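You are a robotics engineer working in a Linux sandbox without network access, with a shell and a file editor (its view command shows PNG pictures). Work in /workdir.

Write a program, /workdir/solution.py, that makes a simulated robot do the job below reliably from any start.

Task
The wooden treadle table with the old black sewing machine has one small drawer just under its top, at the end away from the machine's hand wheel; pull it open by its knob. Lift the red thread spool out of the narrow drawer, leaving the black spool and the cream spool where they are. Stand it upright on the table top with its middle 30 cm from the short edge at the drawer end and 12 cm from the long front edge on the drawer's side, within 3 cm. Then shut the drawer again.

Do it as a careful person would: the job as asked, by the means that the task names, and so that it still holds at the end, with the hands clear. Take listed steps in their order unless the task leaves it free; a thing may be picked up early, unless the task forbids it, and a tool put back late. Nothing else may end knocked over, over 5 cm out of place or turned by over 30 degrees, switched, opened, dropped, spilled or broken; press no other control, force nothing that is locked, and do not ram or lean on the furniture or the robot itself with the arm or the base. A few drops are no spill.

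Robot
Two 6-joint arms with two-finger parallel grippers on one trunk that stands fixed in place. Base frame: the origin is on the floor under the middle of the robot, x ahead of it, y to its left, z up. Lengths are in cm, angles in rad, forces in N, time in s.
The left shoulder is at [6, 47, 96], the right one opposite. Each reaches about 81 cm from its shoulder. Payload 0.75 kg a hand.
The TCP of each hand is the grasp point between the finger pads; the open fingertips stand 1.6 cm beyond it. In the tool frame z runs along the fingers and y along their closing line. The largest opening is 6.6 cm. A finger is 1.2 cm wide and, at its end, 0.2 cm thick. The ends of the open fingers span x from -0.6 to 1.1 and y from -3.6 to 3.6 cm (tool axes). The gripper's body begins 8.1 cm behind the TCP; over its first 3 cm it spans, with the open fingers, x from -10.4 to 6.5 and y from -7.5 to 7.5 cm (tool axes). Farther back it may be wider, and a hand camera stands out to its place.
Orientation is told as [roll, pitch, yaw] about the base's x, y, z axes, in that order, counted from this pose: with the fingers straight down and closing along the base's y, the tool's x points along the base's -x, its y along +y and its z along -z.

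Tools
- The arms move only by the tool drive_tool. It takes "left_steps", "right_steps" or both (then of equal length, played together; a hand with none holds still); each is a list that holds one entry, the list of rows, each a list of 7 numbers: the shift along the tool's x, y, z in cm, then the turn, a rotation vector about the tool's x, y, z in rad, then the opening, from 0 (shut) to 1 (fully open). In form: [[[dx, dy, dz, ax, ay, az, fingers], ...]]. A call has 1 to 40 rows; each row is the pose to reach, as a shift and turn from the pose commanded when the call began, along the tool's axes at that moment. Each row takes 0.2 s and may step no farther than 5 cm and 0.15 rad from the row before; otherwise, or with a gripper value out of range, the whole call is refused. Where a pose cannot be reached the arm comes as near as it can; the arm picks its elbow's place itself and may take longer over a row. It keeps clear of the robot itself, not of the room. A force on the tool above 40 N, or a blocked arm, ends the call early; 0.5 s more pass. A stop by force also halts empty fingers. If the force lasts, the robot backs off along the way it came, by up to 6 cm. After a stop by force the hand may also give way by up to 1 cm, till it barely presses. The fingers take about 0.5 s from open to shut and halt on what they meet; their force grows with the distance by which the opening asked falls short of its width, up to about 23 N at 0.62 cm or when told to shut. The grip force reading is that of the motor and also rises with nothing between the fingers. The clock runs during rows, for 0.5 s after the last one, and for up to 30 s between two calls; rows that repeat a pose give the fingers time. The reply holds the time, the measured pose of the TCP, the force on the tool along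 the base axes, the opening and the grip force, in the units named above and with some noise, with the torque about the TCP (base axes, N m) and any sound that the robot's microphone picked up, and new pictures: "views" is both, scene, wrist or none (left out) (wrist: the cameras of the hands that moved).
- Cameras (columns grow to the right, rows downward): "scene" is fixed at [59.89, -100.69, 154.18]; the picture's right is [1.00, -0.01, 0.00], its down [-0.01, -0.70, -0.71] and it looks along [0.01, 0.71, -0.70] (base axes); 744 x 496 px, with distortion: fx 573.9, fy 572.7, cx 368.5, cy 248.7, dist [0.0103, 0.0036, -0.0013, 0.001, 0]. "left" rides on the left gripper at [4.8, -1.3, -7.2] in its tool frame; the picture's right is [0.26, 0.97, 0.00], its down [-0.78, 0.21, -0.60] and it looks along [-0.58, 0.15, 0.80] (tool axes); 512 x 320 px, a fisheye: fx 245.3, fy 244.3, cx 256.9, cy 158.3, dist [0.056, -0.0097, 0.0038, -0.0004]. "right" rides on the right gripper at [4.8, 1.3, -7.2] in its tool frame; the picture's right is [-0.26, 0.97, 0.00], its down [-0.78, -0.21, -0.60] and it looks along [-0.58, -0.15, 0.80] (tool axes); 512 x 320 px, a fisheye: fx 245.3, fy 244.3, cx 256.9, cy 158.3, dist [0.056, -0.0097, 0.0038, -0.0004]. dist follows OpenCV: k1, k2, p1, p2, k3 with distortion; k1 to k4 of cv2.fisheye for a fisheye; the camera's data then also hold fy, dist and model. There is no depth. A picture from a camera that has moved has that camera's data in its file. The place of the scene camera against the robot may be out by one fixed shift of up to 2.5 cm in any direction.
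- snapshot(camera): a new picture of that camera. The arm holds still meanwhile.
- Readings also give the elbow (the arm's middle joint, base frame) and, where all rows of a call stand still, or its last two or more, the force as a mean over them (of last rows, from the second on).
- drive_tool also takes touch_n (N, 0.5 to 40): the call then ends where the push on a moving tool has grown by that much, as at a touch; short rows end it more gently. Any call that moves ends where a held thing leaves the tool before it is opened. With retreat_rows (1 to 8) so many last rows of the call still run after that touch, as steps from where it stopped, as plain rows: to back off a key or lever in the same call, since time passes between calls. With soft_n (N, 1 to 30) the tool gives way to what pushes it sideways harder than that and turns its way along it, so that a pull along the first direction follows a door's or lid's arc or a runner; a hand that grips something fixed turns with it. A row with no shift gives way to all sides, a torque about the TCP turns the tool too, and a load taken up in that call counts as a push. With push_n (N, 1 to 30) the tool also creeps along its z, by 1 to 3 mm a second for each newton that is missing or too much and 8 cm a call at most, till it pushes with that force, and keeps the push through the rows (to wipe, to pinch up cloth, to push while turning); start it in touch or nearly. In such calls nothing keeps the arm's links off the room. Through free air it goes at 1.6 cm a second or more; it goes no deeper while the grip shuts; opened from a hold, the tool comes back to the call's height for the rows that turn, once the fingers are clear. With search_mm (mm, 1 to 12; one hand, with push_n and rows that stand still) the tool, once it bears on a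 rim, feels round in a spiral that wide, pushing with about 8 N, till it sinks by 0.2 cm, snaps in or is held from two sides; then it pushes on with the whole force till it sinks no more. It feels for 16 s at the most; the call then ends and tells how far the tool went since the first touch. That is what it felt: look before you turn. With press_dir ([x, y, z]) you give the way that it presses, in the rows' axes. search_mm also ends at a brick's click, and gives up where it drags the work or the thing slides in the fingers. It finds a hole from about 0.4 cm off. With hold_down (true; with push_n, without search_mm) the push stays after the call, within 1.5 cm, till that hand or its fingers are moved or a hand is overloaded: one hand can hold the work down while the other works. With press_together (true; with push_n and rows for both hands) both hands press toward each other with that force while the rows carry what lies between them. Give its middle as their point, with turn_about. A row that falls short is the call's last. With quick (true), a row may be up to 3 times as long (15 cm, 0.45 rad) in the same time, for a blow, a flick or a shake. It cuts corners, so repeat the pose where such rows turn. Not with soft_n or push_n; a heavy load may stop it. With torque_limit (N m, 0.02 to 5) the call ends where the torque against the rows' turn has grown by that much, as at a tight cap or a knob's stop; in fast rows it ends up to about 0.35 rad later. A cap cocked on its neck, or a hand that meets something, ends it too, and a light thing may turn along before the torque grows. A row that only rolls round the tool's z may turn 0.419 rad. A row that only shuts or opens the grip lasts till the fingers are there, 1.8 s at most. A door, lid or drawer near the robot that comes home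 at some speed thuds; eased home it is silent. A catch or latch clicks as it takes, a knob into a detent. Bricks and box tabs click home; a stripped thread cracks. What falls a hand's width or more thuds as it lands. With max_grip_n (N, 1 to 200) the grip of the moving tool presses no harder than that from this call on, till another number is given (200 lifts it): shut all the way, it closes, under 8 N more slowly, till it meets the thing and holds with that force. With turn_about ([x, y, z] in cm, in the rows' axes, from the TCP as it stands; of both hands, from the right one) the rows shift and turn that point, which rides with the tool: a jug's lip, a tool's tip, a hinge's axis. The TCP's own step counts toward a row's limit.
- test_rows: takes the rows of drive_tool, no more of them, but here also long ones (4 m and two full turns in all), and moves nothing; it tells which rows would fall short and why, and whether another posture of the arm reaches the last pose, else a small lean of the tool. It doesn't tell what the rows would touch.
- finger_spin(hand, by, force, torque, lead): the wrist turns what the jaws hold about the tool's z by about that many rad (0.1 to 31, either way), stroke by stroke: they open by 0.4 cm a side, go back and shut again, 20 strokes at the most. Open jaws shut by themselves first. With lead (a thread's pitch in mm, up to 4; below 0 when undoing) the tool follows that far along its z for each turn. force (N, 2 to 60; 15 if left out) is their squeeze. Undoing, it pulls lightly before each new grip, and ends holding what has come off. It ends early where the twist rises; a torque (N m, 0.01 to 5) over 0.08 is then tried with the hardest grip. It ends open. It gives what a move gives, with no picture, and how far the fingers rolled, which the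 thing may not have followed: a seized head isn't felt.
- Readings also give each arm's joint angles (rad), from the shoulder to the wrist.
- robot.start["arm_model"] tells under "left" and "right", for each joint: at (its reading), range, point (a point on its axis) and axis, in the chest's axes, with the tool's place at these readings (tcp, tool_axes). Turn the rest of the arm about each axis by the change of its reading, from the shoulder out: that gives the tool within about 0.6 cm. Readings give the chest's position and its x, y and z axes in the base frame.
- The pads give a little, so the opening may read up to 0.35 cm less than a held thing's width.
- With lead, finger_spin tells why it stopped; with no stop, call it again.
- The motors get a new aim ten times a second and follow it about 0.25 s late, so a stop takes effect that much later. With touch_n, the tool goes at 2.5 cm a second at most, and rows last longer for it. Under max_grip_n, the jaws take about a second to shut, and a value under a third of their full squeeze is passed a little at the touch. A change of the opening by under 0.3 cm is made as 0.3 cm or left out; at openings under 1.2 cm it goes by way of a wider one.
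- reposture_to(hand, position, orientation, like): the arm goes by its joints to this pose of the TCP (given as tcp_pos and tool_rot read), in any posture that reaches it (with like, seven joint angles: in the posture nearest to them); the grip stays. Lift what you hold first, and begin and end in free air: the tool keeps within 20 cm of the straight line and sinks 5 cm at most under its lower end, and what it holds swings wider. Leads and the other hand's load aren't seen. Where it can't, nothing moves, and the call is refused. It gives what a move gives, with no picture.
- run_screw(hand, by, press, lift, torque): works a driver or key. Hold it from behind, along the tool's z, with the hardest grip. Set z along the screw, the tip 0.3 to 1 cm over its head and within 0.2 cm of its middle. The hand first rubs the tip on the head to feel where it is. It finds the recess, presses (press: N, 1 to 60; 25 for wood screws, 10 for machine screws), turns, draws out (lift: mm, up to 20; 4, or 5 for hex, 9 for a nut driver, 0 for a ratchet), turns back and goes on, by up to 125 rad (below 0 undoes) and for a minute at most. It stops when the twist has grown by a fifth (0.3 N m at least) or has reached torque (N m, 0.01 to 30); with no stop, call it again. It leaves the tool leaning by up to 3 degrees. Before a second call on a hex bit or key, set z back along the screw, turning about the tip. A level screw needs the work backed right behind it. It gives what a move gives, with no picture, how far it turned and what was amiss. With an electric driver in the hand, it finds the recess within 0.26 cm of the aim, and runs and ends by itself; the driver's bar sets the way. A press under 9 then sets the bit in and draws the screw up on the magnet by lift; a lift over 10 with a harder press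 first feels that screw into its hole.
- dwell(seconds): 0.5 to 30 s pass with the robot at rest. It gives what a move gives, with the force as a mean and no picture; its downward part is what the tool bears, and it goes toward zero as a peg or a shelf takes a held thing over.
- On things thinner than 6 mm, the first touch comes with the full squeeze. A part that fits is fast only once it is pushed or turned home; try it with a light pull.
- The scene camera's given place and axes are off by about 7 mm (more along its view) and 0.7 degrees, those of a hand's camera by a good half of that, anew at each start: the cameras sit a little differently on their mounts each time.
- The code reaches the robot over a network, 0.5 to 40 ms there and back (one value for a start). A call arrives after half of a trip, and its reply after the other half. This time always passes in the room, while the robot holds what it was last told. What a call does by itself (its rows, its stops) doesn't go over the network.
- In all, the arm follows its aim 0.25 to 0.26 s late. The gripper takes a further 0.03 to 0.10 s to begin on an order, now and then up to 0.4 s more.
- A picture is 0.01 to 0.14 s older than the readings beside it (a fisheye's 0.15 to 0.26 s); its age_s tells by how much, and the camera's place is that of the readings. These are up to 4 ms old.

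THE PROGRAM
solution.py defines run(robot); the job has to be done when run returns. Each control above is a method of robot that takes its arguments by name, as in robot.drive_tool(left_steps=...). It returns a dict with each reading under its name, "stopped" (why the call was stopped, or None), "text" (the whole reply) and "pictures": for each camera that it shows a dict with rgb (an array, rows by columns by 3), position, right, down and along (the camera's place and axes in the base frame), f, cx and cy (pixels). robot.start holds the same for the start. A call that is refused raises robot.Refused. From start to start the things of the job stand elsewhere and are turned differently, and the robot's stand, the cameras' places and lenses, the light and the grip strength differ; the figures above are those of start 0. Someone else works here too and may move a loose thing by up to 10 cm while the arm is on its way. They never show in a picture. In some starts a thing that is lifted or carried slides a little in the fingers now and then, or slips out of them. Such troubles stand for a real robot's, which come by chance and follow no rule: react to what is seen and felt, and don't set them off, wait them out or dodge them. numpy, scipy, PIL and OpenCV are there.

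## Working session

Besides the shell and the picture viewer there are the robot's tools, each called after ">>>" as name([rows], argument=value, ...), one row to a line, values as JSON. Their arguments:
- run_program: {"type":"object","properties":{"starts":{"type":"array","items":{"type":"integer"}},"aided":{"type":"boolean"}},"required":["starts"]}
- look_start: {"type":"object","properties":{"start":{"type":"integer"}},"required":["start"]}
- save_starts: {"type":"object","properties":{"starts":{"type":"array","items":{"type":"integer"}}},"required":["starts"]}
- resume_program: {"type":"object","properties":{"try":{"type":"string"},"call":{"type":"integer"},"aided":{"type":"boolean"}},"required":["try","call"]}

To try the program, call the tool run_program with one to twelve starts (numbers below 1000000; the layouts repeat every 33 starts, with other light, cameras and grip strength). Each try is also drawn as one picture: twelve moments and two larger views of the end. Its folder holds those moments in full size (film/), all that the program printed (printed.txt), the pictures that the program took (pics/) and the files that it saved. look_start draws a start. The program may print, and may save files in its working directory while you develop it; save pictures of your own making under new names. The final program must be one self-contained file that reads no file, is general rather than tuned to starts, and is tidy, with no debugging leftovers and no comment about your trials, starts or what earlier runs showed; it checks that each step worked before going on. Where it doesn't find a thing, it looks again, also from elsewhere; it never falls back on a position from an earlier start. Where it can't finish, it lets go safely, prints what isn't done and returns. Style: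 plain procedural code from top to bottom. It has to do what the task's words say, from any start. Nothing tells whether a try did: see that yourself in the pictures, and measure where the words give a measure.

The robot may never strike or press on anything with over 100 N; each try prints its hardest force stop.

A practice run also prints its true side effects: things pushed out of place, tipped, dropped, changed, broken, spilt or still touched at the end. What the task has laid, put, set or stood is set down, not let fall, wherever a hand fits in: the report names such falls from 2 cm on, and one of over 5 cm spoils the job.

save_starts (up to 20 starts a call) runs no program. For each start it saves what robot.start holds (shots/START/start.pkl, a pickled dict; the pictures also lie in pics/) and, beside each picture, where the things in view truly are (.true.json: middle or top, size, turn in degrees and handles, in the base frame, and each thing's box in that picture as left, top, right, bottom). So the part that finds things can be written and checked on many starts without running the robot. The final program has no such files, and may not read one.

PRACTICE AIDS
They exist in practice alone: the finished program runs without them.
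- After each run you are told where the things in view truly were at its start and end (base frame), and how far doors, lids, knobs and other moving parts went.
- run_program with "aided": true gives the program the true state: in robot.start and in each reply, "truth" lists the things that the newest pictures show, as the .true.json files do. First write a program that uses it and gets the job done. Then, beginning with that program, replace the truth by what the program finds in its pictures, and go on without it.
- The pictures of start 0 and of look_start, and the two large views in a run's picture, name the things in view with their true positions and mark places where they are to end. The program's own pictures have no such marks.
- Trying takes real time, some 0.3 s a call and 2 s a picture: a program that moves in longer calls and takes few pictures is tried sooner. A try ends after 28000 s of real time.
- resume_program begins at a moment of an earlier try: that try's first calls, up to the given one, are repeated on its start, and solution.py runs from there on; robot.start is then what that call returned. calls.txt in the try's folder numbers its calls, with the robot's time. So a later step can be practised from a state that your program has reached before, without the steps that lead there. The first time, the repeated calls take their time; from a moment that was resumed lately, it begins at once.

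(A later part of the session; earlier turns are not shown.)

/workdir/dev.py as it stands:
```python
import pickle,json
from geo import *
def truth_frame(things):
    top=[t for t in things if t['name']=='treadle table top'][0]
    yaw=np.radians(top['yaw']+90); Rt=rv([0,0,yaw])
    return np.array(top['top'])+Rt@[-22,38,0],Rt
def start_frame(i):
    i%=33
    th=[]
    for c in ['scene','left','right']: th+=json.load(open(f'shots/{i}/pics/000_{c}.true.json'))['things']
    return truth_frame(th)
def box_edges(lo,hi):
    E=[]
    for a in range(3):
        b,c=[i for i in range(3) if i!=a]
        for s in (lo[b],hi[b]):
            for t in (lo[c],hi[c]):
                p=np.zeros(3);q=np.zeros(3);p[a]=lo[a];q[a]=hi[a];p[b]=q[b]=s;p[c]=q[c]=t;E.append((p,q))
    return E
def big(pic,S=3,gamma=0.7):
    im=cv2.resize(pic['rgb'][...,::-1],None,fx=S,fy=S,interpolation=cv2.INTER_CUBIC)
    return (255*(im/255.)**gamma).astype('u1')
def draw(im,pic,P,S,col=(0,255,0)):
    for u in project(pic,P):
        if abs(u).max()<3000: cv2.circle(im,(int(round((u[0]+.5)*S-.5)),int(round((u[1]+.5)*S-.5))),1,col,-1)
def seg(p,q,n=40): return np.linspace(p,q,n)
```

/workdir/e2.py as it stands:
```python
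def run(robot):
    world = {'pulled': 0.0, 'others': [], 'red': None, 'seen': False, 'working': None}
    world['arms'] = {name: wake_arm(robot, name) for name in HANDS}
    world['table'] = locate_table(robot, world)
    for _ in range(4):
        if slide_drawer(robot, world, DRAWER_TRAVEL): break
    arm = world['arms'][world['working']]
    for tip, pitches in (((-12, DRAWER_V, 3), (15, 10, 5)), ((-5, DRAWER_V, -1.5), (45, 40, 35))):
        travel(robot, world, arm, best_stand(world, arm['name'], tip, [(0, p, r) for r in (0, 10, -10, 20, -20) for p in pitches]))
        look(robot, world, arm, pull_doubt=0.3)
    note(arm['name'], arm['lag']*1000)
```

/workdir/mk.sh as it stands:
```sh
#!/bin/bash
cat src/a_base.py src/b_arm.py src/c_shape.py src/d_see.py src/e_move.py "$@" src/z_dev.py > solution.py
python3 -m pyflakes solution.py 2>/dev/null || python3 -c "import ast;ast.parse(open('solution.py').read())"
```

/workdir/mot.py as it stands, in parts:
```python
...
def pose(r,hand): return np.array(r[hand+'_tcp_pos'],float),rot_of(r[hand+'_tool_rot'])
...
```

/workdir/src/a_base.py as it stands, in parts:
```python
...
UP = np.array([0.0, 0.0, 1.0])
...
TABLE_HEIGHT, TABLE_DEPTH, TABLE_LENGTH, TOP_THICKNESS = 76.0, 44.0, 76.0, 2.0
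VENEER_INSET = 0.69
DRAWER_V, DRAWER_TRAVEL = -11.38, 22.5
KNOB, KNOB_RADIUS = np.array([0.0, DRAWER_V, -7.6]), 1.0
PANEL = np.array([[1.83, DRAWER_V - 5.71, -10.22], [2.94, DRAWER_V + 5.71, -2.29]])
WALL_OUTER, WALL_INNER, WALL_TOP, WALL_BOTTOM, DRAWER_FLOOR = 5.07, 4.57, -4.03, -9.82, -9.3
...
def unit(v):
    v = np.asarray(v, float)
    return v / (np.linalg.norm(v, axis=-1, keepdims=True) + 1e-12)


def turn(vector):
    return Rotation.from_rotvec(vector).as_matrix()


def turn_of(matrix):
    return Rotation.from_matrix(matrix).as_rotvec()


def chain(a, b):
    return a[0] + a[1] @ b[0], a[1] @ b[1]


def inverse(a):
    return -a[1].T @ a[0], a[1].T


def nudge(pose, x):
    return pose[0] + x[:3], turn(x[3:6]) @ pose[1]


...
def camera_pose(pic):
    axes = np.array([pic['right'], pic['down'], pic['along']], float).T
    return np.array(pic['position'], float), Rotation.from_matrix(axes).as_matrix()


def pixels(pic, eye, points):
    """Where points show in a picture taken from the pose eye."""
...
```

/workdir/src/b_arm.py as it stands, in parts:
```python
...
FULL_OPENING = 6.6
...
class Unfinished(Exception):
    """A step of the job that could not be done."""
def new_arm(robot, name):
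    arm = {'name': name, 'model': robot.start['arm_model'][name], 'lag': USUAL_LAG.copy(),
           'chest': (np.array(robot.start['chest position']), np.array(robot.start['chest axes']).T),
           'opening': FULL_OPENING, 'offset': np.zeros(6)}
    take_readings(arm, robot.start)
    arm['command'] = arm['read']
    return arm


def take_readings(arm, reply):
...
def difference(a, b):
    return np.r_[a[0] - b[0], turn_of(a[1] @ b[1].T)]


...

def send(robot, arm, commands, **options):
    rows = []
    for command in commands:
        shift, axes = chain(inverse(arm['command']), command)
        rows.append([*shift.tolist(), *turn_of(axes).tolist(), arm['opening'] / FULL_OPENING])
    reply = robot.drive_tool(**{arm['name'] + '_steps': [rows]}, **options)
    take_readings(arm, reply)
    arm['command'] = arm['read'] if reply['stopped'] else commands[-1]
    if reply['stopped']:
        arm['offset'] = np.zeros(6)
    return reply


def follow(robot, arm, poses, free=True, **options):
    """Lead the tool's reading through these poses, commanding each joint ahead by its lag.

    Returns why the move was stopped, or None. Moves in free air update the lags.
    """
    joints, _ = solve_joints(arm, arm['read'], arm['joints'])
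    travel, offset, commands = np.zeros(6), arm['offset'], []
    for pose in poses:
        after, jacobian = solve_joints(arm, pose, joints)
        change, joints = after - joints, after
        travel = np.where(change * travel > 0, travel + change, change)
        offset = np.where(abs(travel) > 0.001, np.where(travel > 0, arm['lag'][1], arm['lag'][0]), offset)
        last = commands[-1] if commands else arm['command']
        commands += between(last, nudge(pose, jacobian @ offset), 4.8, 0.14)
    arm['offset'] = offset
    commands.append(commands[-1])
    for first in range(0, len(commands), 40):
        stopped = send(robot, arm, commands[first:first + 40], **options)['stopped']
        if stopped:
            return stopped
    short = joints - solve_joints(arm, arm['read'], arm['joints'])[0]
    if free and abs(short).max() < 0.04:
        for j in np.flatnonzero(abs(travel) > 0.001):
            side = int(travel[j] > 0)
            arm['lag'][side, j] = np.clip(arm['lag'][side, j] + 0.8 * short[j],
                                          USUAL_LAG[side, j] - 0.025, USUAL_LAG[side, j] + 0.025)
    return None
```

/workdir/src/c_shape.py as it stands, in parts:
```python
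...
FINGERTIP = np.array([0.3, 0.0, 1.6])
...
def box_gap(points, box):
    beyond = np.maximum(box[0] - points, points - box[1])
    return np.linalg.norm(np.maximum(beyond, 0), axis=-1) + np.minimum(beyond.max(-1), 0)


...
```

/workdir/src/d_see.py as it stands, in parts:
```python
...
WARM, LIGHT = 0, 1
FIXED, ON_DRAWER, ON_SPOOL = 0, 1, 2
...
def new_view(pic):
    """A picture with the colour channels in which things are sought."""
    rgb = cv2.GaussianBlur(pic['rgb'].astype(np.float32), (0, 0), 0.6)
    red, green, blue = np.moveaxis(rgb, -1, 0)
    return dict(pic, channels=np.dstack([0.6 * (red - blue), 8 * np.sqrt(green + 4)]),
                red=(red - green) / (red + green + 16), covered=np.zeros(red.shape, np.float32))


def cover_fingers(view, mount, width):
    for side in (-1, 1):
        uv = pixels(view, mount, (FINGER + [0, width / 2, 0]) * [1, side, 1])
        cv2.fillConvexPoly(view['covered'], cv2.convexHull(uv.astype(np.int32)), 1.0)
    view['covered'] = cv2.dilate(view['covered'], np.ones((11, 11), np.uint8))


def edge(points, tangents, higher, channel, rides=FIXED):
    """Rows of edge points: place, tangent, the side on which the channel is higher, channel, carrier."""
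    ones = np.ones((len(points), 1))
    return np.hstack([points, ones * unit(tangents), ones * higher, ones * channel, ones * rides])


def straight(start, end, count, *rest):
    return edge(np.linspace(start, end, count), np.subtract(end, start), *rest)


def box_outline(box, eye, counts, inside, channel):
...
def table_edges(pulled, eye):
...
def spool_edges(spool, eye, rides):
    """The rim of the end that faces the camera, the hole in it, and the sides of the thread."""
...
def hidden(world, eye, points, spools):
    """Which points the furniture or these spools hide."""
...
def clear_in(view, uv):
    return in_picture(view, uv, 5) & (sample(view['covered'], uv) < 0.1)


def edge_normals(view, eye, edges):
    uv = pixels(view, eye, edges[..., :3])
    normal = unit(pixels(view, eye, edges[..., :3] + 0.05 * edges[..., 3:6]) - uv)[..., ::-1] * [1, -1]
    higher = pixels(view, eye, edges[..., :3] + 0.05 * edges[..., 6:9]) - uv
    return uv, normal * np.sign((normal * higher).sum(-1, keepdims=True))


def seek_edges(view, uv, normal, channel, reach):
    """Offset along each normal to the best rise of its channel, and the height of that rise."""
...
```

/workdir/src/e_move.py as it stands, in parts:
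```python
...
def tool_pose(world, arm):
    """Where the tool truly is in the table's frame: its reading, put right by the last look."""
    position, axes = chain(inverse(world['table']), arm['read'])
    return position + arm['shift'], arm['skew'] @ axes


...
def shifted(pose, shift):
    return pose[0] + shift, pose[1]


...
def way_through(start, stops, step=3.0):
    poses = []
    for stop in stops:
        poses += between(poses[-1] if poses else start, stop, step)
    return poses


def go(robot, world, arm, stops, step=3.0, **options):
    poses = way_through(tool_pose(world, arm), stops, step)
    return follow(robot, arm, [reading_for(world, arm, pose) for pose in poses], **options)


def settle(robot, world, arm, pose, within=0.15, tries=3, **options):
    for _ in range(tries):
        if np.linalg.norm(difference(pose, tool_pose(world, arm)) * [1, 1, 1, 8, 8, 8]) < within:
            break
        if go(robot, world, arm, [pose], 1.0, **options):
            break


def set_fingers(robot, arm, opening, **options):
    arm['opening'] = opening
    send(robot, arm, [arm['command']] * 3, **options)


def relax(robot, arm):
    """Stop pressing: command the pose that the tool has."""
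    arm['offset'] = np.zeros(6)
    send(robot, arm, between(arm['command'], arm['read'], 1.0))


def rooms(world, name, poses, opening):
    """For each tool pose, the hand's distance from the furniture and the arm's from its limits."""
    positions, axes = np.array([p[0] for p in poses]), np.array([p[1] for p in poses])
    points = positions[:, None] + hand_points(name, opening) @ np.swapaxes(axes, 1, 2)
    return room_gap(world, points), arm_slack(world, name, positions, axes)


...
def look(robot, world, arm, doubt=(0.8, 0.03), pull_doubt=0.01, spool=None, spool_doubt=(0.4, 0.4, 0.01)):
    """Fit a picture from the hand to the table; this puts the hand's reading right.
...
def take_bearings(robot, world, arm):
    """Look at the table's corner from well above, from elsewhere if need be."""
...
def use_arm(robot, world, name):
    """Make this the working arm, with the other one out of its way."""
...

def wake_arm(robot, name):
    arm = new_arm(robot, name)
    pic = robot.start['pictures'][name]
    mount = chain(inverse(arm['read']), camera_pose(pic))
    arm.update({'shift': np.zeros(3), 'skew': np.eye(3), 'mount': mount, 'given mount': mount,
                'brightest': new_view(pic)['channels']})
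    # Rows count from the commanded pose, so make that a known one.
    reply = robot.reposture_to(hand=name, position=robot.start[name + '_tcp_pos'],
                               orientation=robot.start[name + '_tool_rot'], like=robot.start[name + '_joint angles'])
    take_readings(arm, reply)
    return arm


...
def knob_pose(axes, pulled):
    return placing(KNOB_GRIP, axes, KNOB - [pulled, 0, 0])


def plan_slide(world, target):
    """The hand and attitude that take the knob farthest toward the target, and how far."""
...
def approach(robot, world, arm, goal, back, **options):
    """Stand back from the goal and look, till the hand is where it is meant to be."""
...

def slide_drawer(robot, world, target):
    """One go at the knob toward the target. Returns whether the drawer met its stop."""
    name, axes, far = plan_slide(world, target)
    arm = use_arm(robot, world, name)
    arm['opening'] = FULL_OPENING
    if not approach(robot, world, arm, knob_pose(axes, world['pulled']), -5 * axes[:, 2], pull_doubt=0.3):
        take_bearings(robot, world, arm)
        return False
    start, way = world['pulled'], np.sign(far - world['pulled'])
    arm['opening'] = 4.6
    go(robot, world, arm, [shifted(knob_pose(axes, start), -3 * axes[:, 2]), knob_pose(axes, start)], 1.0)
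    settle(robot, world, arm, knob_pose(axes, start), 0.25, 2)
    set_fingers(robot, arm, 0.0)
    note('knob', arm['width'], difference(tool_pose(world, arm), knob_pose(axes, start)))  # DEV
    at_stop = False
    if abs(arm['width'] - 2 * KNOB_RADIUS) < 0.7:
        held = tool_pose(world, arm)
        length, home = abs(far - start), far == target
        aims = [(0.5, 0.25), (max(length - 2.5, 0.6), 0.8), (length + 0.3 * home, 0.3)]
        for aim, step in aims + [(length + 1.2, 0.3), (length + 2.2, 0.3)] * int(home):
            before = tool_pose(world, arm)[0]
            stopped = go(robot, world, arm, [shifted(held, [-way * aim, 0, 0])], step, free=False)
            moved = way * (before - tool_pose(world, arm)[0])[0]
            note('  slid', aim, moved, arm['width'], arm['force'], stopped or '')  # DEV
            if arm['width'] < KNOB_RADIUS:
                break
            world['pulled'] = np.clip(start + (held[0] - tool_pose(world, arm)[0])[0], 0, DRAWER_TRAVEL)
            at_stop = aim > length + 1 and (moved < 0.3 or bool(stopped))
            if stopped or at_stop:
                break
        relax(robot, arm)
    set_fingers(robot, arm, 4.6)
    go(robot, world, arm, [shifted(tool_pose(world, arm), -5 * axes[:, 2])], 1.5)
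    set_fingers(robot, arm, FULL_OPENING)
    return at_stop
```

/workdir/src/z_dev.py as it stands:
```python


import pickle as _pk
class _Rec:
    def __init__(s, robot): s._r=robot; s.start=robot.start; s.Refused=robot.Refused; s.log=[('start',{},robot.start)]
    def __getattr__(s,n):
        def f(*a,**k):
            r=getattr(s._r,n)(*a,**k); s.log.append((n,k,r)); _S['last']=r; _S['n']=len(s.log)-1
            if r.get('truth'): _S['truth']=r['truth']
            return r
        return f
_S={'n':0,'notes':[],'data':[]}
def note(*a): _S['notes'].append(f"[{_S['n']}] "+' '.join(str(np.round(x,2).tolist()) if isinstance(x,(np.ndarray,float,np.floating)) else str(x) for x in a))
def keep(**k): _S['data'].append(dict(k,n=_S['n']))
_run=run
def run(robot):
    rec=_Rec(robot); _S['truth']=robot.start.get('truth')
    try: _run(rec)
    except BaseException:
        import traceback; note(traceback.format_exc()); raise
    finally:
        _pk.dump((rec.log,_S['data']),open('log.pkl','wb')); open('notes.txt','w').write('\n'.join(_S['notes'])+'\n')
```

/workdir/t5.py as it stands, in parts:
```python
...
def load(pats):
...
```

>>> run_program(starts=[5,8], aided=true)

```text
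start 5: the program ran to its end; ended at 60 s after 38 calls; force stops 1, the hardest at 44 N; side effects: old spool was dragged, not carried; picture: runs/009_start5/film.png
truly, at the start (base frame, cm): treadle table drawer middle [59.1, 5.9, 68.4], slid to 0.0 (shut 0.0, open 22.5); treadle table top top [75.5, -16.5, 76.0], turned -70.0 degrees
truly, at the end (base frame, cm): treadle table drawer middle [38.0, -1.8, 68.4], slid to 22.5 (shut 0.0, open 22.5); thread spool middle [39.5, -4.4, 69.2], turned 2.0 degrees; treadle table top top [75.5, -16.5, 76.0], turned -70.0 degrees; thread spool middle [41.0, 0.3, 69.2], turned -90.0 degrees; thread spool middle [29.7, -3.8, 69.2], turned -90.0 degrees
truly, parts that move: treadle table drawer slides from 0 (shut) to 225 (open) mm: 0 at the start, 0 to 225 on the way, 225 at the end

start 8: the program ran to its end; ended at 157 s after 75 calls; force stops 0; side effects: old spool was dragged, not carried; picture: runs/009_start8/film.png
truly, at the start (base frame, cm): treadle table drawer middle [60.1, -2.3, 68.4], slid to 0.0 (shut 0.0, open 22.5); treadle table top top [55.9, -29.7, 76.0], turned -115.0 degrees; old sewing machine hand wheel middle [56.9, -54.6, 89.2], turned to -0.0 degrees (shut 0.0, open 360.0)
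truly, at the end (base frame, cm): treadle table drawer middle [48.3, 3.2, 68.4], slid to 13.01 (shut 0.0, open 22.5); thread spool middle [58.5, -0.4, 69.2], turned -116.0 degrees; treadle table top top [55.9, -29.7, 76.0], turned -115.0 degrees; thread spool middle [40.8, 8.0, 69.2], turned -133.0 degrees; thread spool middle [51.5, 3.0, 69.2], turned -136.0 degrees; old sewing machine hand wheel middle [56.9, -54.6, 89.2], turned to -0.0 degrees (shut 0.0, open 360.0)
truly, parts that move: treadle table drawer slides from 0 (shut) to 225 (open) mm: 0 at the start, 0 to 135.2 on the way, 130.1 at the end; old sewing machine hand wheel turns from 0 (shut) to 360 (open) degrees: -0 at the start, -0 to -0 on the way, -0 at the end
```

```bash
cd /workdir && cat runs/009_start5/notes.txt; echo; cut -c1-200 runs/009_start8/notes.txt
```

```text
[2] slide plan right 10.23 (45, 0, np.float64(1.3301257481762871))
[4] travel right [-8.98, -14.0, 17.63] 0 0.0 miss [0.21, 0.3, 1.21, 0.01, -0.01, 0.0] 
[5] look right x [0.56, -1.45, 0.51, 2.37, -0.75, -2.41, 0.0, 0.0, 0.0, 0.0] share 0.9 sd [0.08, 0.23, 0.18] pulled 0.0
[6] travel right [-3.61, -11.38, -3.57] 0 0.0 miss [-0.14, -0.38, -0.29, -0.01, 0.01, -0.0] 
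[7] look right x [-0.12, -0.22, -0.39, 0.97, 1.15, 0.11, 0.41, 0.0, 0.0, 0.0] share 0.63 sd [0.29, 0.25, 0.37] pulled 0.41
[11] knob 2.08 [0.08, -0.24, -0.46, 0.0, 0.01, -0.01]
[12]   slid 0.5 0.23 2.08 [13.0, 18.8, -6.6] 
[13]   slid 7.32 6.85 2.08 [11.6, 16.9, -7.0] 
[14]   slid 9.82 2.54 2.05 [10.6, 17.9, -7.5] 
[18] slide plan right 22.5 (20, 45, np.float64(1.214999249761373))
[19] travel right [-11.59, -15.04, -3.94] 4 -0.4 miss [0.31, 0.35, -0.04, -0.0, -0.01, 0.01] 
[20] look right x [0.07, -0.17, 0.58, -2.48, 1.04, -0.56, 0.12, 0.0, 0.0, 0.0] share 0.79 sd [0.29, 0.11, 0.06] pulled 10.15
[23] look right x [-0.02, -0.01, 0.0, -0.08, 0.18, 0.11, 0.07, 0.0, 0.0, 0.0] share 0.79 sd [0.29, 0.11, 0.05] pulled 10.21
[25] knob 1.89 [0.25, 0.07, 0.02, -0.0, -0.01, 0.0]
[26]   slid 0.5 0.04 1.89 [13.7, 13.6, -16.2] 
[27]   slid 9.79 9.12 1.89 [12.2, 12.8, -19.4] 
[28]   slid 12.59 2.88 1.89 [11.1, 11.6, -19.9] 
[29]   slid 13.49 0.59 1.89 [14.8, 15.7, -23.6] 
[30]   slid 14.49 -0.02 1.89 [-1.7, 1.3, -3.0] stopped in row 5 (right hand): the force on the tool passed its limit at 44 N (the readings are from after the stop); the commanded pose is now the measured one
[35] travel right [-12.12, -11.38, 4.62] 2 -0.55 miss [-0.23, -0.32, -0.87, -0.02, 0.01, 0.0] 
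[36] look right x [-0.04, 0.61, 0.02, 1.92, -2.08, 0.15, 0.0, 0.0, 0.0, 0.0] share 0.96 sd [0.09, 0.1, 0.06] pulled 22.5
[37] travel right [-5.92, -11.38, -0.16] 0 0.0 miss [0.46, 0.15, 0.15, 0.0, -0.01, 0.0] 
[38] look right x [-0.76, -0.14, -0.03, 0.88, 1.12, 0.62, 0.0, 0.0, 0.0, 0.0] share 0.9 sd [0.36, 0.07, 0.03] pulled 22.5
[38] right [[-2.93, -33.04, -14.14, -3.35, -2.96, -7.07], [0.43, 13.05, 0.76, -4.17, 2.81, -1.57]]

[2] slide plan left 14.32 (45, 5, np.float64(1.186778419038924))
[4] travel left [-8.98, -14.0, 17.63] 0 0.0 miss [0.05, 0.02, 1.2, -0.01, -0.02, 0.01] 
[5] look left x [3.69, 0.73, 0.37, -2.36, 2.21, 2.13, 0.0, 0.0, 0.0, 0.0] share 0.86 sd [0.07, 0.32, 0.17] pulled 0.0
[6] travel left [-3.61, -11.73, -3.58] 0 0.0 miss [0.18, -0.16, 0.16, 0.0, -0.01, -0.0] 
[7] look left x [0.9, 1.28, -0.03, 1.14, 0.5, 2.68, -0.1, 0.0, 0.0, 0.0] share 0.62 sd [0.16, 0.2, 0.25] pulled -0.1
[10] look left x [0.21, 0.04, 0.08, 0.28, -0.12, -0.15, -0.07, 0.0, 0.0, 0.0] share 0.63 sd [0.18, 0.22, 0.34] pulled -0.17
[13] knob 1.88 [0.14, 0.1, -0.05, -0.0, 0.01, 0.01]
[14]   slid 0.5 0.23 1.88 [14.1, -16.1, -7.0] 
[15]   slid 11.98 11.57 1.88 [11.8, -14.1, -9.5] 
[16]   slid 14.48 1.89 1.88 [10.3, -14.9, -10.6] 
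[20] slide plan left 22.5 (20, -45, np.float64(1.5692126526423944))
[21] travel left [-15.08, -7.72, -3.94] 2 -0.2 miss [-3.15, 1.93, -5.73, -0.54, 0.23, -0.09] 
[22] look left x [-0.41, -0.77, -0.32, 0.07, -2.49, 0.46, -0.23, 0.0, 0.0, 0.0] share 0.93 sd [0.12, 0.06, 0.03] pulled 13.29
[25] look left x [0.09, 0.06, 0.11, -0.3, 0.34, -0.6, -0.09, 0.0, 0.0, 0.0] share 0.95 sd [0.1, 0.06, 0.04] pulled 13.2
[28] look left x [-0.1, -0.08, -0.02, 0.24, -0.09, 0.71, 0.07, 0.0, 0.0, 0.0] share 0.96 sd [0.11, 0.06, 0.04] pulled 13.26
[34] knob 0.0 [4.44, 0.31, 6.38, 0.55, -0.24, 0.12]
[37] slide plan left 22.5 (20, -45, np.float64(1.5692126526423908))
[38] travel left [-14.83, -7.72, -3.94] 4 -0.4 miss [-3.58, 2.26, -8.01, -0.54, 0.25, -0.13] 
[39] look left x [-0.03, 0.06, 0.02, -0.47, 0.55, 0.31, -0.0, 0.0, 0.0, 0.0] share 0.96 sd [0.09, 0.06, 0.04] pulled 13.26
[42] look left x [-0.01, -0.05, 0.0, 0.34, -0.11, -0.05, 0.0, 0.0, 0.0, 0.0] share 0.95 sd [0.1, 0.06, 0.04] pulled 13.26
[45] look left x [0.03, 0.02, 0.02, -0.04, -0.07, -0.12, 0.01, 0.0, 0.0, 0.0] share 0.95 sd [0.1, 0.06, 0.04] pulled 13.27
[51] knob 0.0 [4.58, 0.17, 6.28, 0.56, -0.23, 0.11]
[54] slide plan left 22.5 (20, -45, np.float64(1.5692126526423944))
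[55] travel left [-14.83, -7.72, -3.94] 4 -0.4 miss [-3.67, 2.3, -8.16, -0.55, 0.25, -0.13] 
[56] look left x [-0.03, 0.04, -0.02, -0.26, 0.2, 0.11, -0.02, 0.0, 0.0, 0.0] share 0.96 sd [0.09, 0.06, 0.04] pulled 13.25
[59] look left x [-0.05, -0.05, 0.0, 0.76, -0.05, -0.61, 0.01, 0.0, 0.0, 0.0] share 0.94 sd [0.12, 0.06, 0.04] pulled 13.26
[62] look left x [0.06, 0.07, -0.04, -0.26, -0.25, -0.13, 0.02, 0.0, 0.0, 0.0] share 0.95 sd [0.1, 0.06, 0.04] pulled 13.27
[68] knob 0.0 [4.51, 0.16, 6.07, 0.56, -0.24, 0.11]
[72] travel left [-12.12, -11.38, 4.62] 0 0.0 miss [-1.56, 5.63, -3.3, -0.6, 0.23, -0.13] 
[73] look left x [-0.73, -0.24, -0.54, 0.09, 2.03, -1.17, -0.14, 0.0, 0.0, 0.0] share 0.82 sd [0.22, 0.1, 0.15] pulled 13.13
[74] travel left [-5.92, -11.38, -0.16] 0 0.0 miss [3.5, 9.95, -9.58, -0.83, -0.08, -0.38] 
[75] look left x [0.18, 0.12, -0.19, -0.89, 1.02, -0.31, -0.0, 0.0, 0.0, 0.0] share 0.95 sd [0.34, 0.4, 0.21] pulled 13.13
[75] left [[-2.1, -34.85, -8.43, -6.51, -3.43, 4.17], [1.67, -6.78, 5.33, -3.4, 10.42, 4.01]]
```

```bash
cd /workdir && python3 -c "
import pickle,numpy as np
L,D=pickle.load(open('runs/009_start8/log.pkl','rb'))
for i in (6,16,19,21,23,24): print(i,L[i][0],len(L[i][1].get('left_steps',[[]])[0]),L[i][2]['t'],L[i][2]['left_joint angles'],L[i][2]['stopped'])
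print(L[21][2]['text'][:900]); print(L[21][2].keys())
print(L[23][2]['text'][:500])
"
```

```text
6 drive_tool 9 9.7 [1.0, 0.897, 0.0, 1.621, -1.73, 0.475, 2.065] None
16 drive_tool 10 23.4 [1.176, 0.883, 0.0, 1.941, -2.079, 0.639, 2.618] None
19 drive_tool 5 26.6 [1.183, 0.852, 0.0, 1.97, -2.049, 0.639, 2.592] None
21 drive_tool 19 30.6 [0.944, 0.534, 0.0, 2.056, -2.594, 0.141, 3.039] None
23 drive_tool 11 33.9 [0.925, 0.517, 0.0, 2.04, -2.306, 0.073, 2.752] None
24 drive_tool 12 34.6 [0.927, 0.515, 0.0, 2.044, -2.197, 0.08, 2.646] None
t: 30.6
left_tcp_pos: [35.68, 8.54, 77.66]
left_tool_rot: [-0.269, -0.628, -0.387]
left_ft_force: [6.5, -10.5, -11.3]
left_wrist_torque: [-0.17, -0.31, 0.19]
left_gripper_width: 6.6
left_grasp_force: 0.0
left_joint angles: [0.944, 0.534, 0.0, 2.056, -2.594, 0.141, 3.039]
left_elbow: [18.02, 30.5, 118.81]
left hand out of reach, approached as far as the arm can: row 9 (row 9: joint 6 at its end (1 is at the shoulder); short by 0.4 cm and 0.052 rad)
right_tcp_pos: [31.59, -40.38, 105.91]
right_tool_rot: [-0.014, 0.011, 0.003]
right_ft_force: [5.4, 1.8, 1.1]
right_wrist_torque: [0.03, -0.07, -0.01]
right_gripper_width: 6.6
right_grasp_force: 0.0
right_joint angles: [0.262, -0.304, 0.0, 1.892, -0.01, 1.567, 0.258]
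right_elbow: [2.81, -47.9, 126.4]
left joints allow a turn about the tool's z of: [6.109, 0.0]
chest position: [-0.01, -0.01, 96.01]
chest axes: [[1.0, 0.0, 0.0], [0.0, 1.0, 0.0], 
dict_keys(['stopped', 'text', 't', 'left_tcp_pos', 'left_tool_rot', 'left_ft_force', 'left_wrist_torque', 'left_gripper_width', 'left_grasp_force', 'left_joint angles', 'left_elbow', 'left hand out of reach, approached as far as the arm can', 'right_tcp_pos', 'right_tool_rot', 'right_ft_force', 'right_wrist_torque', 'right_gripper_width', 'right_grasp_force', 'right_joint angles', 'right_elbow', "left joints allow a turn about the tool's z of", 'chest position', 'chest axes', 'truth', 'pictures'])
t: 33.9
left_tcp_pos: [36.02, 9.04, 78.04]
left_tool_rot: [-0.262, -0.586, -0.38]
left_ft_force: [7.4, -9.9, -11.1]
left_wrist_torque: [-0.08, -0.32, 0.23]
left_gripper_width: 6.6
left_grasp_force: 0.1
left_joint angles: [0.925, 0.517, 0.0, 2.04, -2.306, 0.073, 2.752]
left_elbow: [18.1, 31.0, 119.11]
right_tcp_pos: [31.57, -40.37, 105.93]
right_tool_rot: [-0.014, 0.011, 0.003]
right_ft_force: [4.4, 2.0, -1.1]
right_wrist_torque: [0.04, -0.1, 0.0]
right_gripper_width: 6.6
right_grasp_force: 0.1
r
```

```bash
cd /workdir && cat > lib.py <<'EOF'
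for _f in ('a_base','b_arm','c_shape','d_see'): exec(open(f'/workdir/src/{_f}.py').read())
import pickle,glob,sys,time
from dev import start_frame
np.set_printoptions(linewidth=220,suppress=True,precision=2)
def load(d):
    d=glob.glob(f'runs/{d}')[0] if not d.startswith('runs') else d
    L,D=pickle.load(open(d+'/log.pkl','rb')); return L,D,start_frame(int(d.split('start')[1]))
def truth_at(L,n,T):
    out={'spools':[]}
    for t in L[n][2].get('truth') or []:
        if 'drawer' in t['name']: out['pulled']=t['now']
        if 'spool' in t['name']: out['spools'].append(((np.array(t['centre'])-T[0])@T[1],t['yaw'],t['tilt']))
    return out
def overlay(L,k,S=2,extra=()):
    pic=L[k['n']][2]['pictures'][k['hand']]; v=new_view(pic); cover_fingers(v,k['mount'],k['width'])
    im=cv2.resize(pic['rgb'][...,::-1],None,fx=S,fy=S,interpolation=cv2.INTER_CUBIC); im=(255*(im/255.)**.65).astype('u1')
    w=dict(pulled=k['pulled'],others=k['others']); eye=k['eye']
    E=table_edges(k['pulled'],eye[0]); E=E[~hidden(w,eye[0],E[:,:3],k['others']+([k['spool']] if k['spool'] else []))]
    for s in ([k['spool']] if k['spool'] else [])+list(k['others'])+list(extra):
        e=spool_edges(s,eye[0],2); E=np.vstack([E,e[~hidden(dict(w,others=[]),eye[0],e[:,:3],[])]])
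    uv,n=edge_normals(v,eye,E); o,g=seek_edges(v,uv,n,E[:,9],3); ok=clear_in(v,uv)
    for u,a,b in zip(uv[ok],o[ok],g[ok]): cv2.circle(im,tuple(((u+.5)*S).astype(int).tolist()),2,(255,128,0) if b<8 else (0,255,0) if abs(a)<1.5 else (0,0,255),-1)
    for s in (-1,1): cv2.drawMarker(im,tuple(((pixels(v,k['mount'],FINGERTIP+[0,s*k['width']/2,0])+.5)*S).astype(int).tolist()),(255,0,255),0,8)
    return im
def sheet(ims,cols=3,w=640):
    ims=[cv2.resize(i,(w,int(w*320/512)),interpolation=cv2.INTER_AREA) for i in ims]
    while len(ims)%cols: ims.append(ims[0]*0)
    cv2.imwrite('z.png',np.vstack([np.hstack(ims[i:i+cols]) for i in range(0,len(ims),cols)]))
EOF
cat > ov.py <<'EOF'
from lib import *
ims=[]
for a in sys.argv[1:]:
    d,*ns=a.split(':'); L,D,T=load(d)
    for k in D:
        if k['kind']=='look' and (not ns or str(k['n']) in ns[0].split(',')):
            im=overlay(L,k); cv2.putText(im,f"{d} [{k['n']}]",(10,625),0,.9,(255,255,0),2); ims.append(im)
sheet(ims,3 if len(ims)>4 else 2,600 if len(ims)>4 else 760)
EOF
python3 ov.py 009_start5:5,7,20,38 009_start8:7,10
```

```text
(no output)
```

View /workdir/z.png

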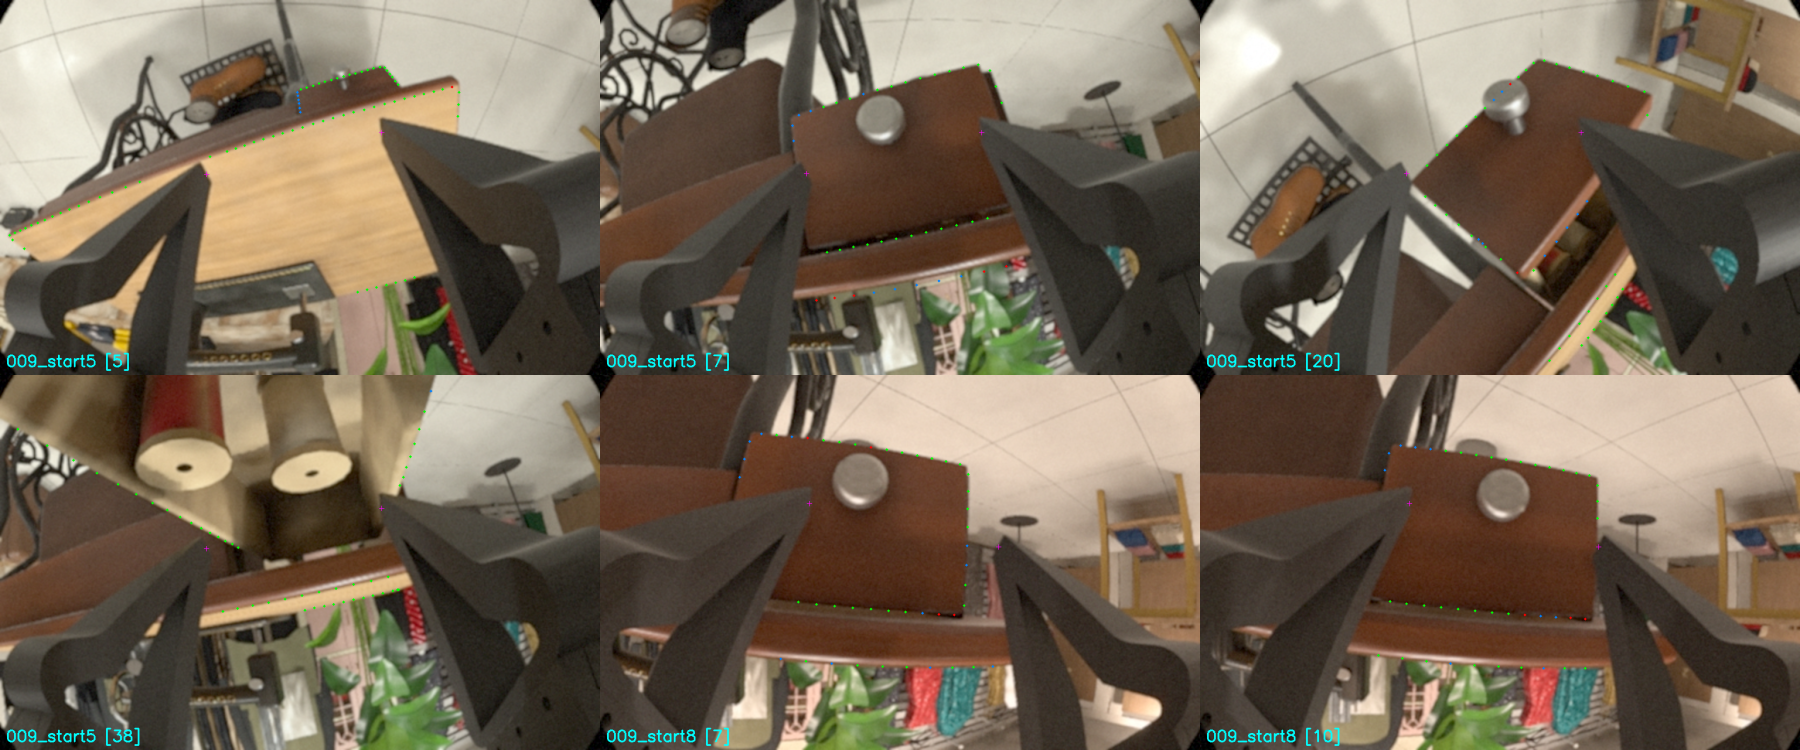

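```bash
cd /workdir && python3 - <<'EOF'
import re
def sub(f,a,b):
    s=open(f).read(); assert s.count(a)==1,(f,a,s.count(a)); open(f,'w').write(s.replace(a,b))
open('ed.py','w').write('''def sub(f,a,b):
    f='/workdir/src/'+f+'.py'; s=open(f).read(); assert s.count(a)==1,(f,a,s.count(a)); open(f,'w').write(s.replace(a,b))
def swap(f,name,new):
    import re
    f='/workdir/src/'+f+'.py'; s=open(f).read(); m=re.search(r'^def '+name+r'\\(.*?\\n\\n\\n',s,re.S|re.M); assert m,name
    open(f,'w').write(s[:m.start()]+(new.strip('\\n')+'\\n\\n\\n' if new else '')+s[m.end():])
''')
EOF
python3 - <<'EOF'
import sys; sys.path.insert(0,'/workdir')
from ed import *
swap('d_see','table_edges','''
def knob_outline(pulled, eye):
    """The part of the knob's outline that has the dark panel behind it."""
    middle, rounding = KNOB - [pulled, 0, 0], 0.35
    toward = unit(eye - middle)
    across = unit(np.cross(toward, (0, 1, 0)))
    angles = np.linspace(0, 2 * np.pi, 20, endpoint=False)[:, None]
    outward = np.cos(angles) * across + np.sin(angles) * np.cross(toward, across)
    normal = unit(outward + toward * KNOB_RADIUS / np.linalg.norm(eye - middle))
    points = middle + rounding * normal + (KNOB_RADIUS - rounding) * unit(normal * [0, 1, 1])
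    points[:, 0] += (0.5 - rounding) * np.sign(normal[:, 0])
    behind = eye + (points - eye) * (PANEL[0, 0] - pulled - eye[0]) / (points[:, :1] - eye[0])
    backed = (box_gap(behind, PANEL - [pulled, 0, 0]) < 0.01) & (eye[0] < middle[0] - 2)
    return edge(points, np.cross(toward, outward), -outward, LIGHT, ON_DRAWER)[backed]


def table_edges(pulled, eye):
    a, depth, length = VENEER_INSET, TABLE_DEPTH, TABLE_LENGTH
    rows = [knob_outline(pulled, eye), *box_outline(PANEL - [pulled, 0, 0], eye, (0, 14, 8), -1, LIGHT)]
    if eye[2] > 0.6:
        rows += [straight((a, -1.5, 0), (a, -25, 0), 24, (1, 0, 0), WARM),
                 straight((a, -27, 0), (a, 2 - length, 0), 20, (1, 0, 0), WARM),
                 straight((1.5, -a, 0), (depth - 2, -a, 0), 28, (0, -1, 0), WARM),
                 straight((depth - a, -1.5, 0), (depth - a, -20, 0), 10, (-1, 0, 0), WARM),
                 straight((2, a - length, 0), (depth - 2, a - length, 0), 14, (0, 1, 0), WARM)]
    if eye[0] < -1:
        rows.append(straight((0.44, -1, -1.75), (0.44, -4.5, -1.75), 6, -UP, LIGHT))
    if pulled > 4:
        box = np.array([[PANEL[1, 0] - pulled, DRAWER_V - WALL_OUTER, WALL_BOTTOM],
                        [2.0, DRAWER_V + WALL_OUTER, WALL_TOP]])
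        rows += box_outline(box, eye, (int(pulled), 0, 0), 1, WARM)
    return np.vstack(rows)
''')
swap('b_arm','send','''
def send(robot, arm, commands, **options):
    """One call through these commanded poses. Returns why it ended short of them, or None."""
    rows = []
    for command in commands:
        shift, axes = chain(inverse(arm['command']), command)
        rows.append([*shift.tolist(), *turn_of(axes).tolist(), arm['opening'] / FULL_OPENING])
    reply = robot.drive_tool(**{arm['name'] + '_steps': [rows]}, **options)
    take_readings(arm, reply)
    arm['command'] = commands[-1]
    short = [text for key, text in reply.items() if 'out of reach' in key]
    if short:
        note('SHORT', short)  # DEV
        anchor(robot, arm, reply)
    elif reply['stopped']:
        arm['command'], arm['offset'] = arm['read'], np.zeros(6)
    return reply['stopped'] or (short[0] if short else None)


def anchor(robot, arm, reply):
    """Rows count from the commanded pose, so make that a known one: the pose read in this reply."""
    name = arm['name']
    arm['command'], arm['offset'] = arm['read'], np.zeros(6)
    try:
        take_readings(arm, robot.reposture_to(hand=name, position=reply[name + '_tcp_pos'],
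                                              orientation=reply[name + '_tool_rot'],
                                              like=reply[name + '_joint angles']))
    except robot.Refused as refusal:
        note('REFUSED', refusal)  # DEV
        pass
''')
sub('b_arm',"**options)['stopped']","**options)")
sub('b_arm',"""    arm['command'] = arm['read']
    return arm""","""    anchor(robot, arm, robot.start)
    return arm""")
sub('b_arm',"""           'opening': FULL_OPENING, 'offset': np.zeros(6)}""","""           'opening': FULL_OPENING}""")
swap('e_move','wake_arm','''
def wake_arm(robot, name):
    arm = new_arm(robot, name)
    pic = robot.start['pictures'][name]
    mount = chain(inverse(arm['command']), camera_pose(pic))
    arm.update({'shift': np.zeros(3), 'skew': np.eye(3), 'mount': mount, 'given mount': mount,
                'brightest': new_view(pic)['channels']})
    return arm
''')
swap('e_move','travel','''
def raised(pose, height):
    return shifted(pose, max(height - pose[0][2], 0) * UP)


def halfway_upright(a, b, share):
    """The pose halfway between two, with this share of its lean taken out."""
    position, axes = nudge(a, difference(b, a) / 2)
    lean = unit(np.cross(axes[:, 2], -UP)) * np.arccos(np.clip(-axes[2, 2], -1, 1))
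    return position, turn(share * lean) @ axes


def travel(robot, world, arm, goal):
    """Bring the empty hand to the goal: straight, or over what is in the way and round the wrist's limits."""
    crowded = dict(world, others=world['others'] + ([world['red']] if world['red'] else []))
    for _ in range(2):
        here = tool_pose(world, arm)
        ways = [[goal]]
        for height in (-2, 1, 4, 8, 14, 20):
            a, b = raised(here, height), raised(goal, height)
            ways += [[a, b, goal]] + [[a, halfway_upright(a, b, share), b, goal] for share in (0.4, 0.8)]
        scores = []
        for stops in ways:
            poses = [here] + way_through(here, stops, 1.5)
            gap, slack = rooms(crowded, arm['name'], poses, arm['opening'])
            scores.append(min(gap.min() - min(2.5, gap[0], gap[-1]), 0) - 0.01 * len(poses)
                          + min(slack.min() - min(1, slack[0], slack[-1]), 0))
        stopped = go(robot, world, arm, ways[np.argmax(scores)])
        note('travel', arm['name'], goal[0], np.argmax(scores), max(scores), 'miss', difference(goal, tool_pose(world, arm)), stopped or '')  # DEV
        if not stopped:
            return
    raise Unfinished('the arm was stopped on its way: ' + stopped)
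''')
swap('e_move','slide_drawer','''
def slide_drawer(robot, world, target):
    """One go at the knob toward the target."""
    name, axes, far = plan_slide(world, target)
    arm = use_arm(robot, world, name)
    arm['opening'] = FULL_OPENING
    pull_doubt = 0.4 if world['pulled'] else 0.01
    if not approach(robot, world, arm, knob_pose(axes, world['pulled']), -5 * axes[:, 2], pull_doubt=pull_doubt):
        take_bearings(robot, world, arm)
        return
    start, way = world['pulled'], np.sign(far - world['pulled'])
    arm['opening'] = 4.6
    go(robot, world, arm, [shifted(knob_pose(axes, start), -1.2 * axes[:, 2])], 1.0)
    settle(robot, world, arm, knob_pose(axes, start), 0.25)
    note('at knob', difference(tool_pose(world, arm), knob_pose(axes, start)))  # DEV
    set_fingers(robot, arm, 0.0)
    note('knob', arm['width'], difference(tool_pose(world, arm), knob_pose(axes, start)))  # DEV
    if abs(arm['width'] - 2 * KNOB_RADIUS) < 0.7:
        held, length = tool_pose(world, arm), abs(far - start)
        aims = [(0.6, 0.3), (max(length - 2.5, 0.7), 0.8), (max(length, 0.8), 0.3)]
        if far == target:
            aims += [(length + more, 0.25) for more in (0.7, 1.4, 2.1)]
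        done = 0.0
        for aim, step in aims:
            stopped = go(robot, world, arm, [shifted(held, [-way * aim, 0, 0])], step, free=False)
            before, done = done, way * (held[0] - tool_pose(world, arm)[0])[0]
            note('  slid', aim, done, arm['width'], arm['force'], stopped or '')  # DEV
            if arm['width'] < KNOB_RADIUS:
                break
            world['pulled'] = np.clip(start + way * done, 0, DRAWER_TRAVEL)
            if stopped or done > length + 0.2 or (aim > length + 1 and done < before + 0.3):
                break
        relax(robot, arm)
    set_fingers(robot, arm, 4.6)
    go(robot, world, arm, [shifted(tool_pose(world, arm), -5 * axes[:, 2])], 1.5)
    set_fingers(robot, arm, FULL_OPENING)
    look(robot, world, arm, pull_doubt=1.5 if arm['width'] < KNOB_RADIUS else 0.5)
''')
EOF
sed -i 's/        if slide_drawer(robot, world, DRAWER_TRAVEL): break/        if world["pulled"] < 22: slide_drawer(robot, world, DRAWER_TRAVEL)/' e2.py; ./mk.sh e2.py
```

```text
(no output)
```

>>> run_program(starts=[7,8,9,10], aided=true)

```text
start 7: the program crashed; ended at 85 s after 60 calls; force stops 1, the hardest at 40 N; side effects: old spool was dragged, not carried; picture: runs/010_start7/film.png
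truly, at the start (base frame, cm): treadle table drawer middle [59.1, 10.8, 68.4], slid to 0.0 (shut 0.0, open 22.5); treadle table top top [75.5, -11.5, 76.0], turned -70.0 degrees
truly, at the end (base frame, cm): treadle table drawer middle [39.2, 3.6, 68.4], slid to 21.24 (shut 0.0, open 22.5); thread spool middle [36.0, 1.6, 69.2], turned -25.0 degrees; treadle table top top [75.5, -11.5, 76.0], turned -70.0 degrees; thread spool middle [42.5, 1.7, 69.2], turned -89.0 degrees; thread spool middle [53.8, 5.8, 69.2], turned -89.0 degrees
truly, parts that move: treadle table drawer slides from 0 (shut) to 225 (open) mm: 0 at the start, 0 to 212.4 on the way, 212.4 at the end
Traceback (most recent call last):
  File "solution.py", line 873, in run
    try: _run(rec)
         ~~~~^^^^^
  File "solution.py", line 853, in run
    travel(robot, world, arm, best_stand(world, arm['name'], tip, [(0, p, r) for r in (0, 10, -10, 20, -20) for p in pitches]))
    ~~~~~~^^^^^^^^^^^^^^^^^^^^^^^^^^^^^^^^^^^^^^^^^^^^^^^^^^^^^^^^^^^^^^^^^^^^^^^^^^^^^^^^^^^^^^^^^^^^^^^^^^^^^^^^^^^^^^^^^^^^^
  File "solution.py", line 669, in travel
    raise Unfinished('the arm was stopped on its way: ' + stopped)
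<run_path>.Unfinished: the arm was stopped on its way: row 1 (row 1: the arm would meet the robot's body; short by 1.9 cm and 0.017 rad)

start 8: the program crashed; ended at 59 s after 44 calls; force stops 0; side effects: old spool was dragged, not carried; picture: runs/010_start8/film.png
truly, at the start (base frame, cm): treadle table drawer middle [60.1, -2.3, 68.4], slid to 0.0 (shut 0.0, open 22.5); treadle table top top [55.9, -29.7, 76.0], turned -115.0 degrees; old sewing machine hand wheel middle [56.9, -54.6, 89.2], turned to -0.0 degrees (shut 0.0, open 360.0)
truly, at the end (base frame, cm): treadle table drawer middle [39.8, 7.2, 68.4], slid to 22.44 (shut 0.0, open 22.5); thread spool middle [50.0, 3.6, 69.2], turned -115.0 degrees; treadle table top top [55.9, -29.7, 76.0], turned -115.0 degrees; thread spool middle [32.4, 12.0, 69.2], turned -133.0 degrees; thread spool middle [43.0, 7.0, 69.2], turned -135.0 degrees; old sewing machine hand wheel middle [56.9, -54.6, 89.2], turned to -0.0 degrees (shut 0.0, open 360.0)
truly, parts that move: treadle table drawer slides from 0 (shut) to 225 (open) mm: 0 at the start, 0 to 224.4 on the way, 224.4 at the end; old sewing machine hand wheel turns from 0 (shut) to 360 (open) degrees: -0 at the start, -0 to -0 on the way, -0 at the end
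Traceback (most recent call last):
  File "solution.py", line 873, in run
    try: _run(rec)
         ~~~~^^^^^
  File "solution.py", line 853, in run
    travel(robot, world, arm, best_stand(world, arm['name'], tip, [(0, p, r) for r in (0, 10, -10, 20, -20) for p in pitches]))
    ~~~~~~^^^^^^^^^^^^^^^^^^^^^^^^^^^^^^^^^^^^^^^^^^^^^^^^^^^^^^^^^^^^^^^^^^^^^^^^^^^^^^^^^^^^^^^^^^^^^^^^^^^^^^^^^^^^^^^^^^^^^
  File "solution.py", line 669, in travel
    raise Unfinished('the arm was stopped on its way: ' + stopped)
<run_path>.Unfinished: the arm was stopped on its way: row 1 (row 1: joint 6 at its end (1 is at the shoulder); short by 1.3 cm and 0.07 rad)

start 9: the program ran to its end; ended at 65 s after 46 calls; force stops 1, the hardest at 40 N; side effects: old spool was dragged, not carried; picture: runs/010_start9/film.png
truly, at the start (base frame, cm): treadle table drawer middle [60.1, -2.3, 68.4], slid to 0.0 (shut 0.0, open 22.5); treadle table top top [55.9, -29.7, 76.0], turned -115.0 degrees
truly, at the end (base frame, cm): treadle table drawer middle [39.7, 7.2, 68.4], slid to 22.5 (shut 0.0, open 22.5); thread spool middle [43.2, 8.2, 69.2], turned -163.0 degrees; treadle table top top [55.9, -29.7, 76.0], turned -115.0 degrees; thread spool middle [40.2, 3.9, 69.2], turned -135.0 degrees; thread spool middle [51.1, -1.2, 69.2], turned -135.0 degrees; old sewing machine hand wheel middle [56.9, -54.6, 89.2], turned to -0.0 degrees (shut 0.0, open 360.0)
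truly, parts that move: treadle table drawer slides from 0 (shut) to 225 (open) mm: 0 at the start, 0 to 225 on the way, 225 at the end; old sewing machine hand wheel turns from 0 (shut) to 360 (open) degrees: -0 at the start, -0 to -0 on the way, -0 at the end

start 10: the program ran to its end; ended at 87 s after 67 calls; force stops 3, the hardest at 46 N; side effects: old spool was dragged, not carried; picture: runs/010_start10/film.png
truly, at the start (base frame, cm): treadle table drawer middle [59.1, 5.9, 68.4], slid to 0.0 (shut 0.0, open 22.5); treadle table top top [75.5, -16.5, 76.0], turned -70.0 degrees
truly, at the end (base frame, cm): treadle table drawer middle [38.0, -1.8, 68.4], slid to 22.5 (shut 0.0, open 22.5); thread spool middle [40.8, -0.5, 69.2], turned -51.0 degrees; treadle table top top [75.5, -16.5, 76.0], turned -70.0 degrees; thread spool middle [35.2, -3.8, 69.2], turned -90.0 degrees; thread spool middle [46.5, 0.3, 69.2], turned -90.0 degrees
truly, parts that move: treadle table drawer slides from 0 (shut) to 225 (open) mm: 0 at the start, 0 to 225 on the way, 225 at the end
```

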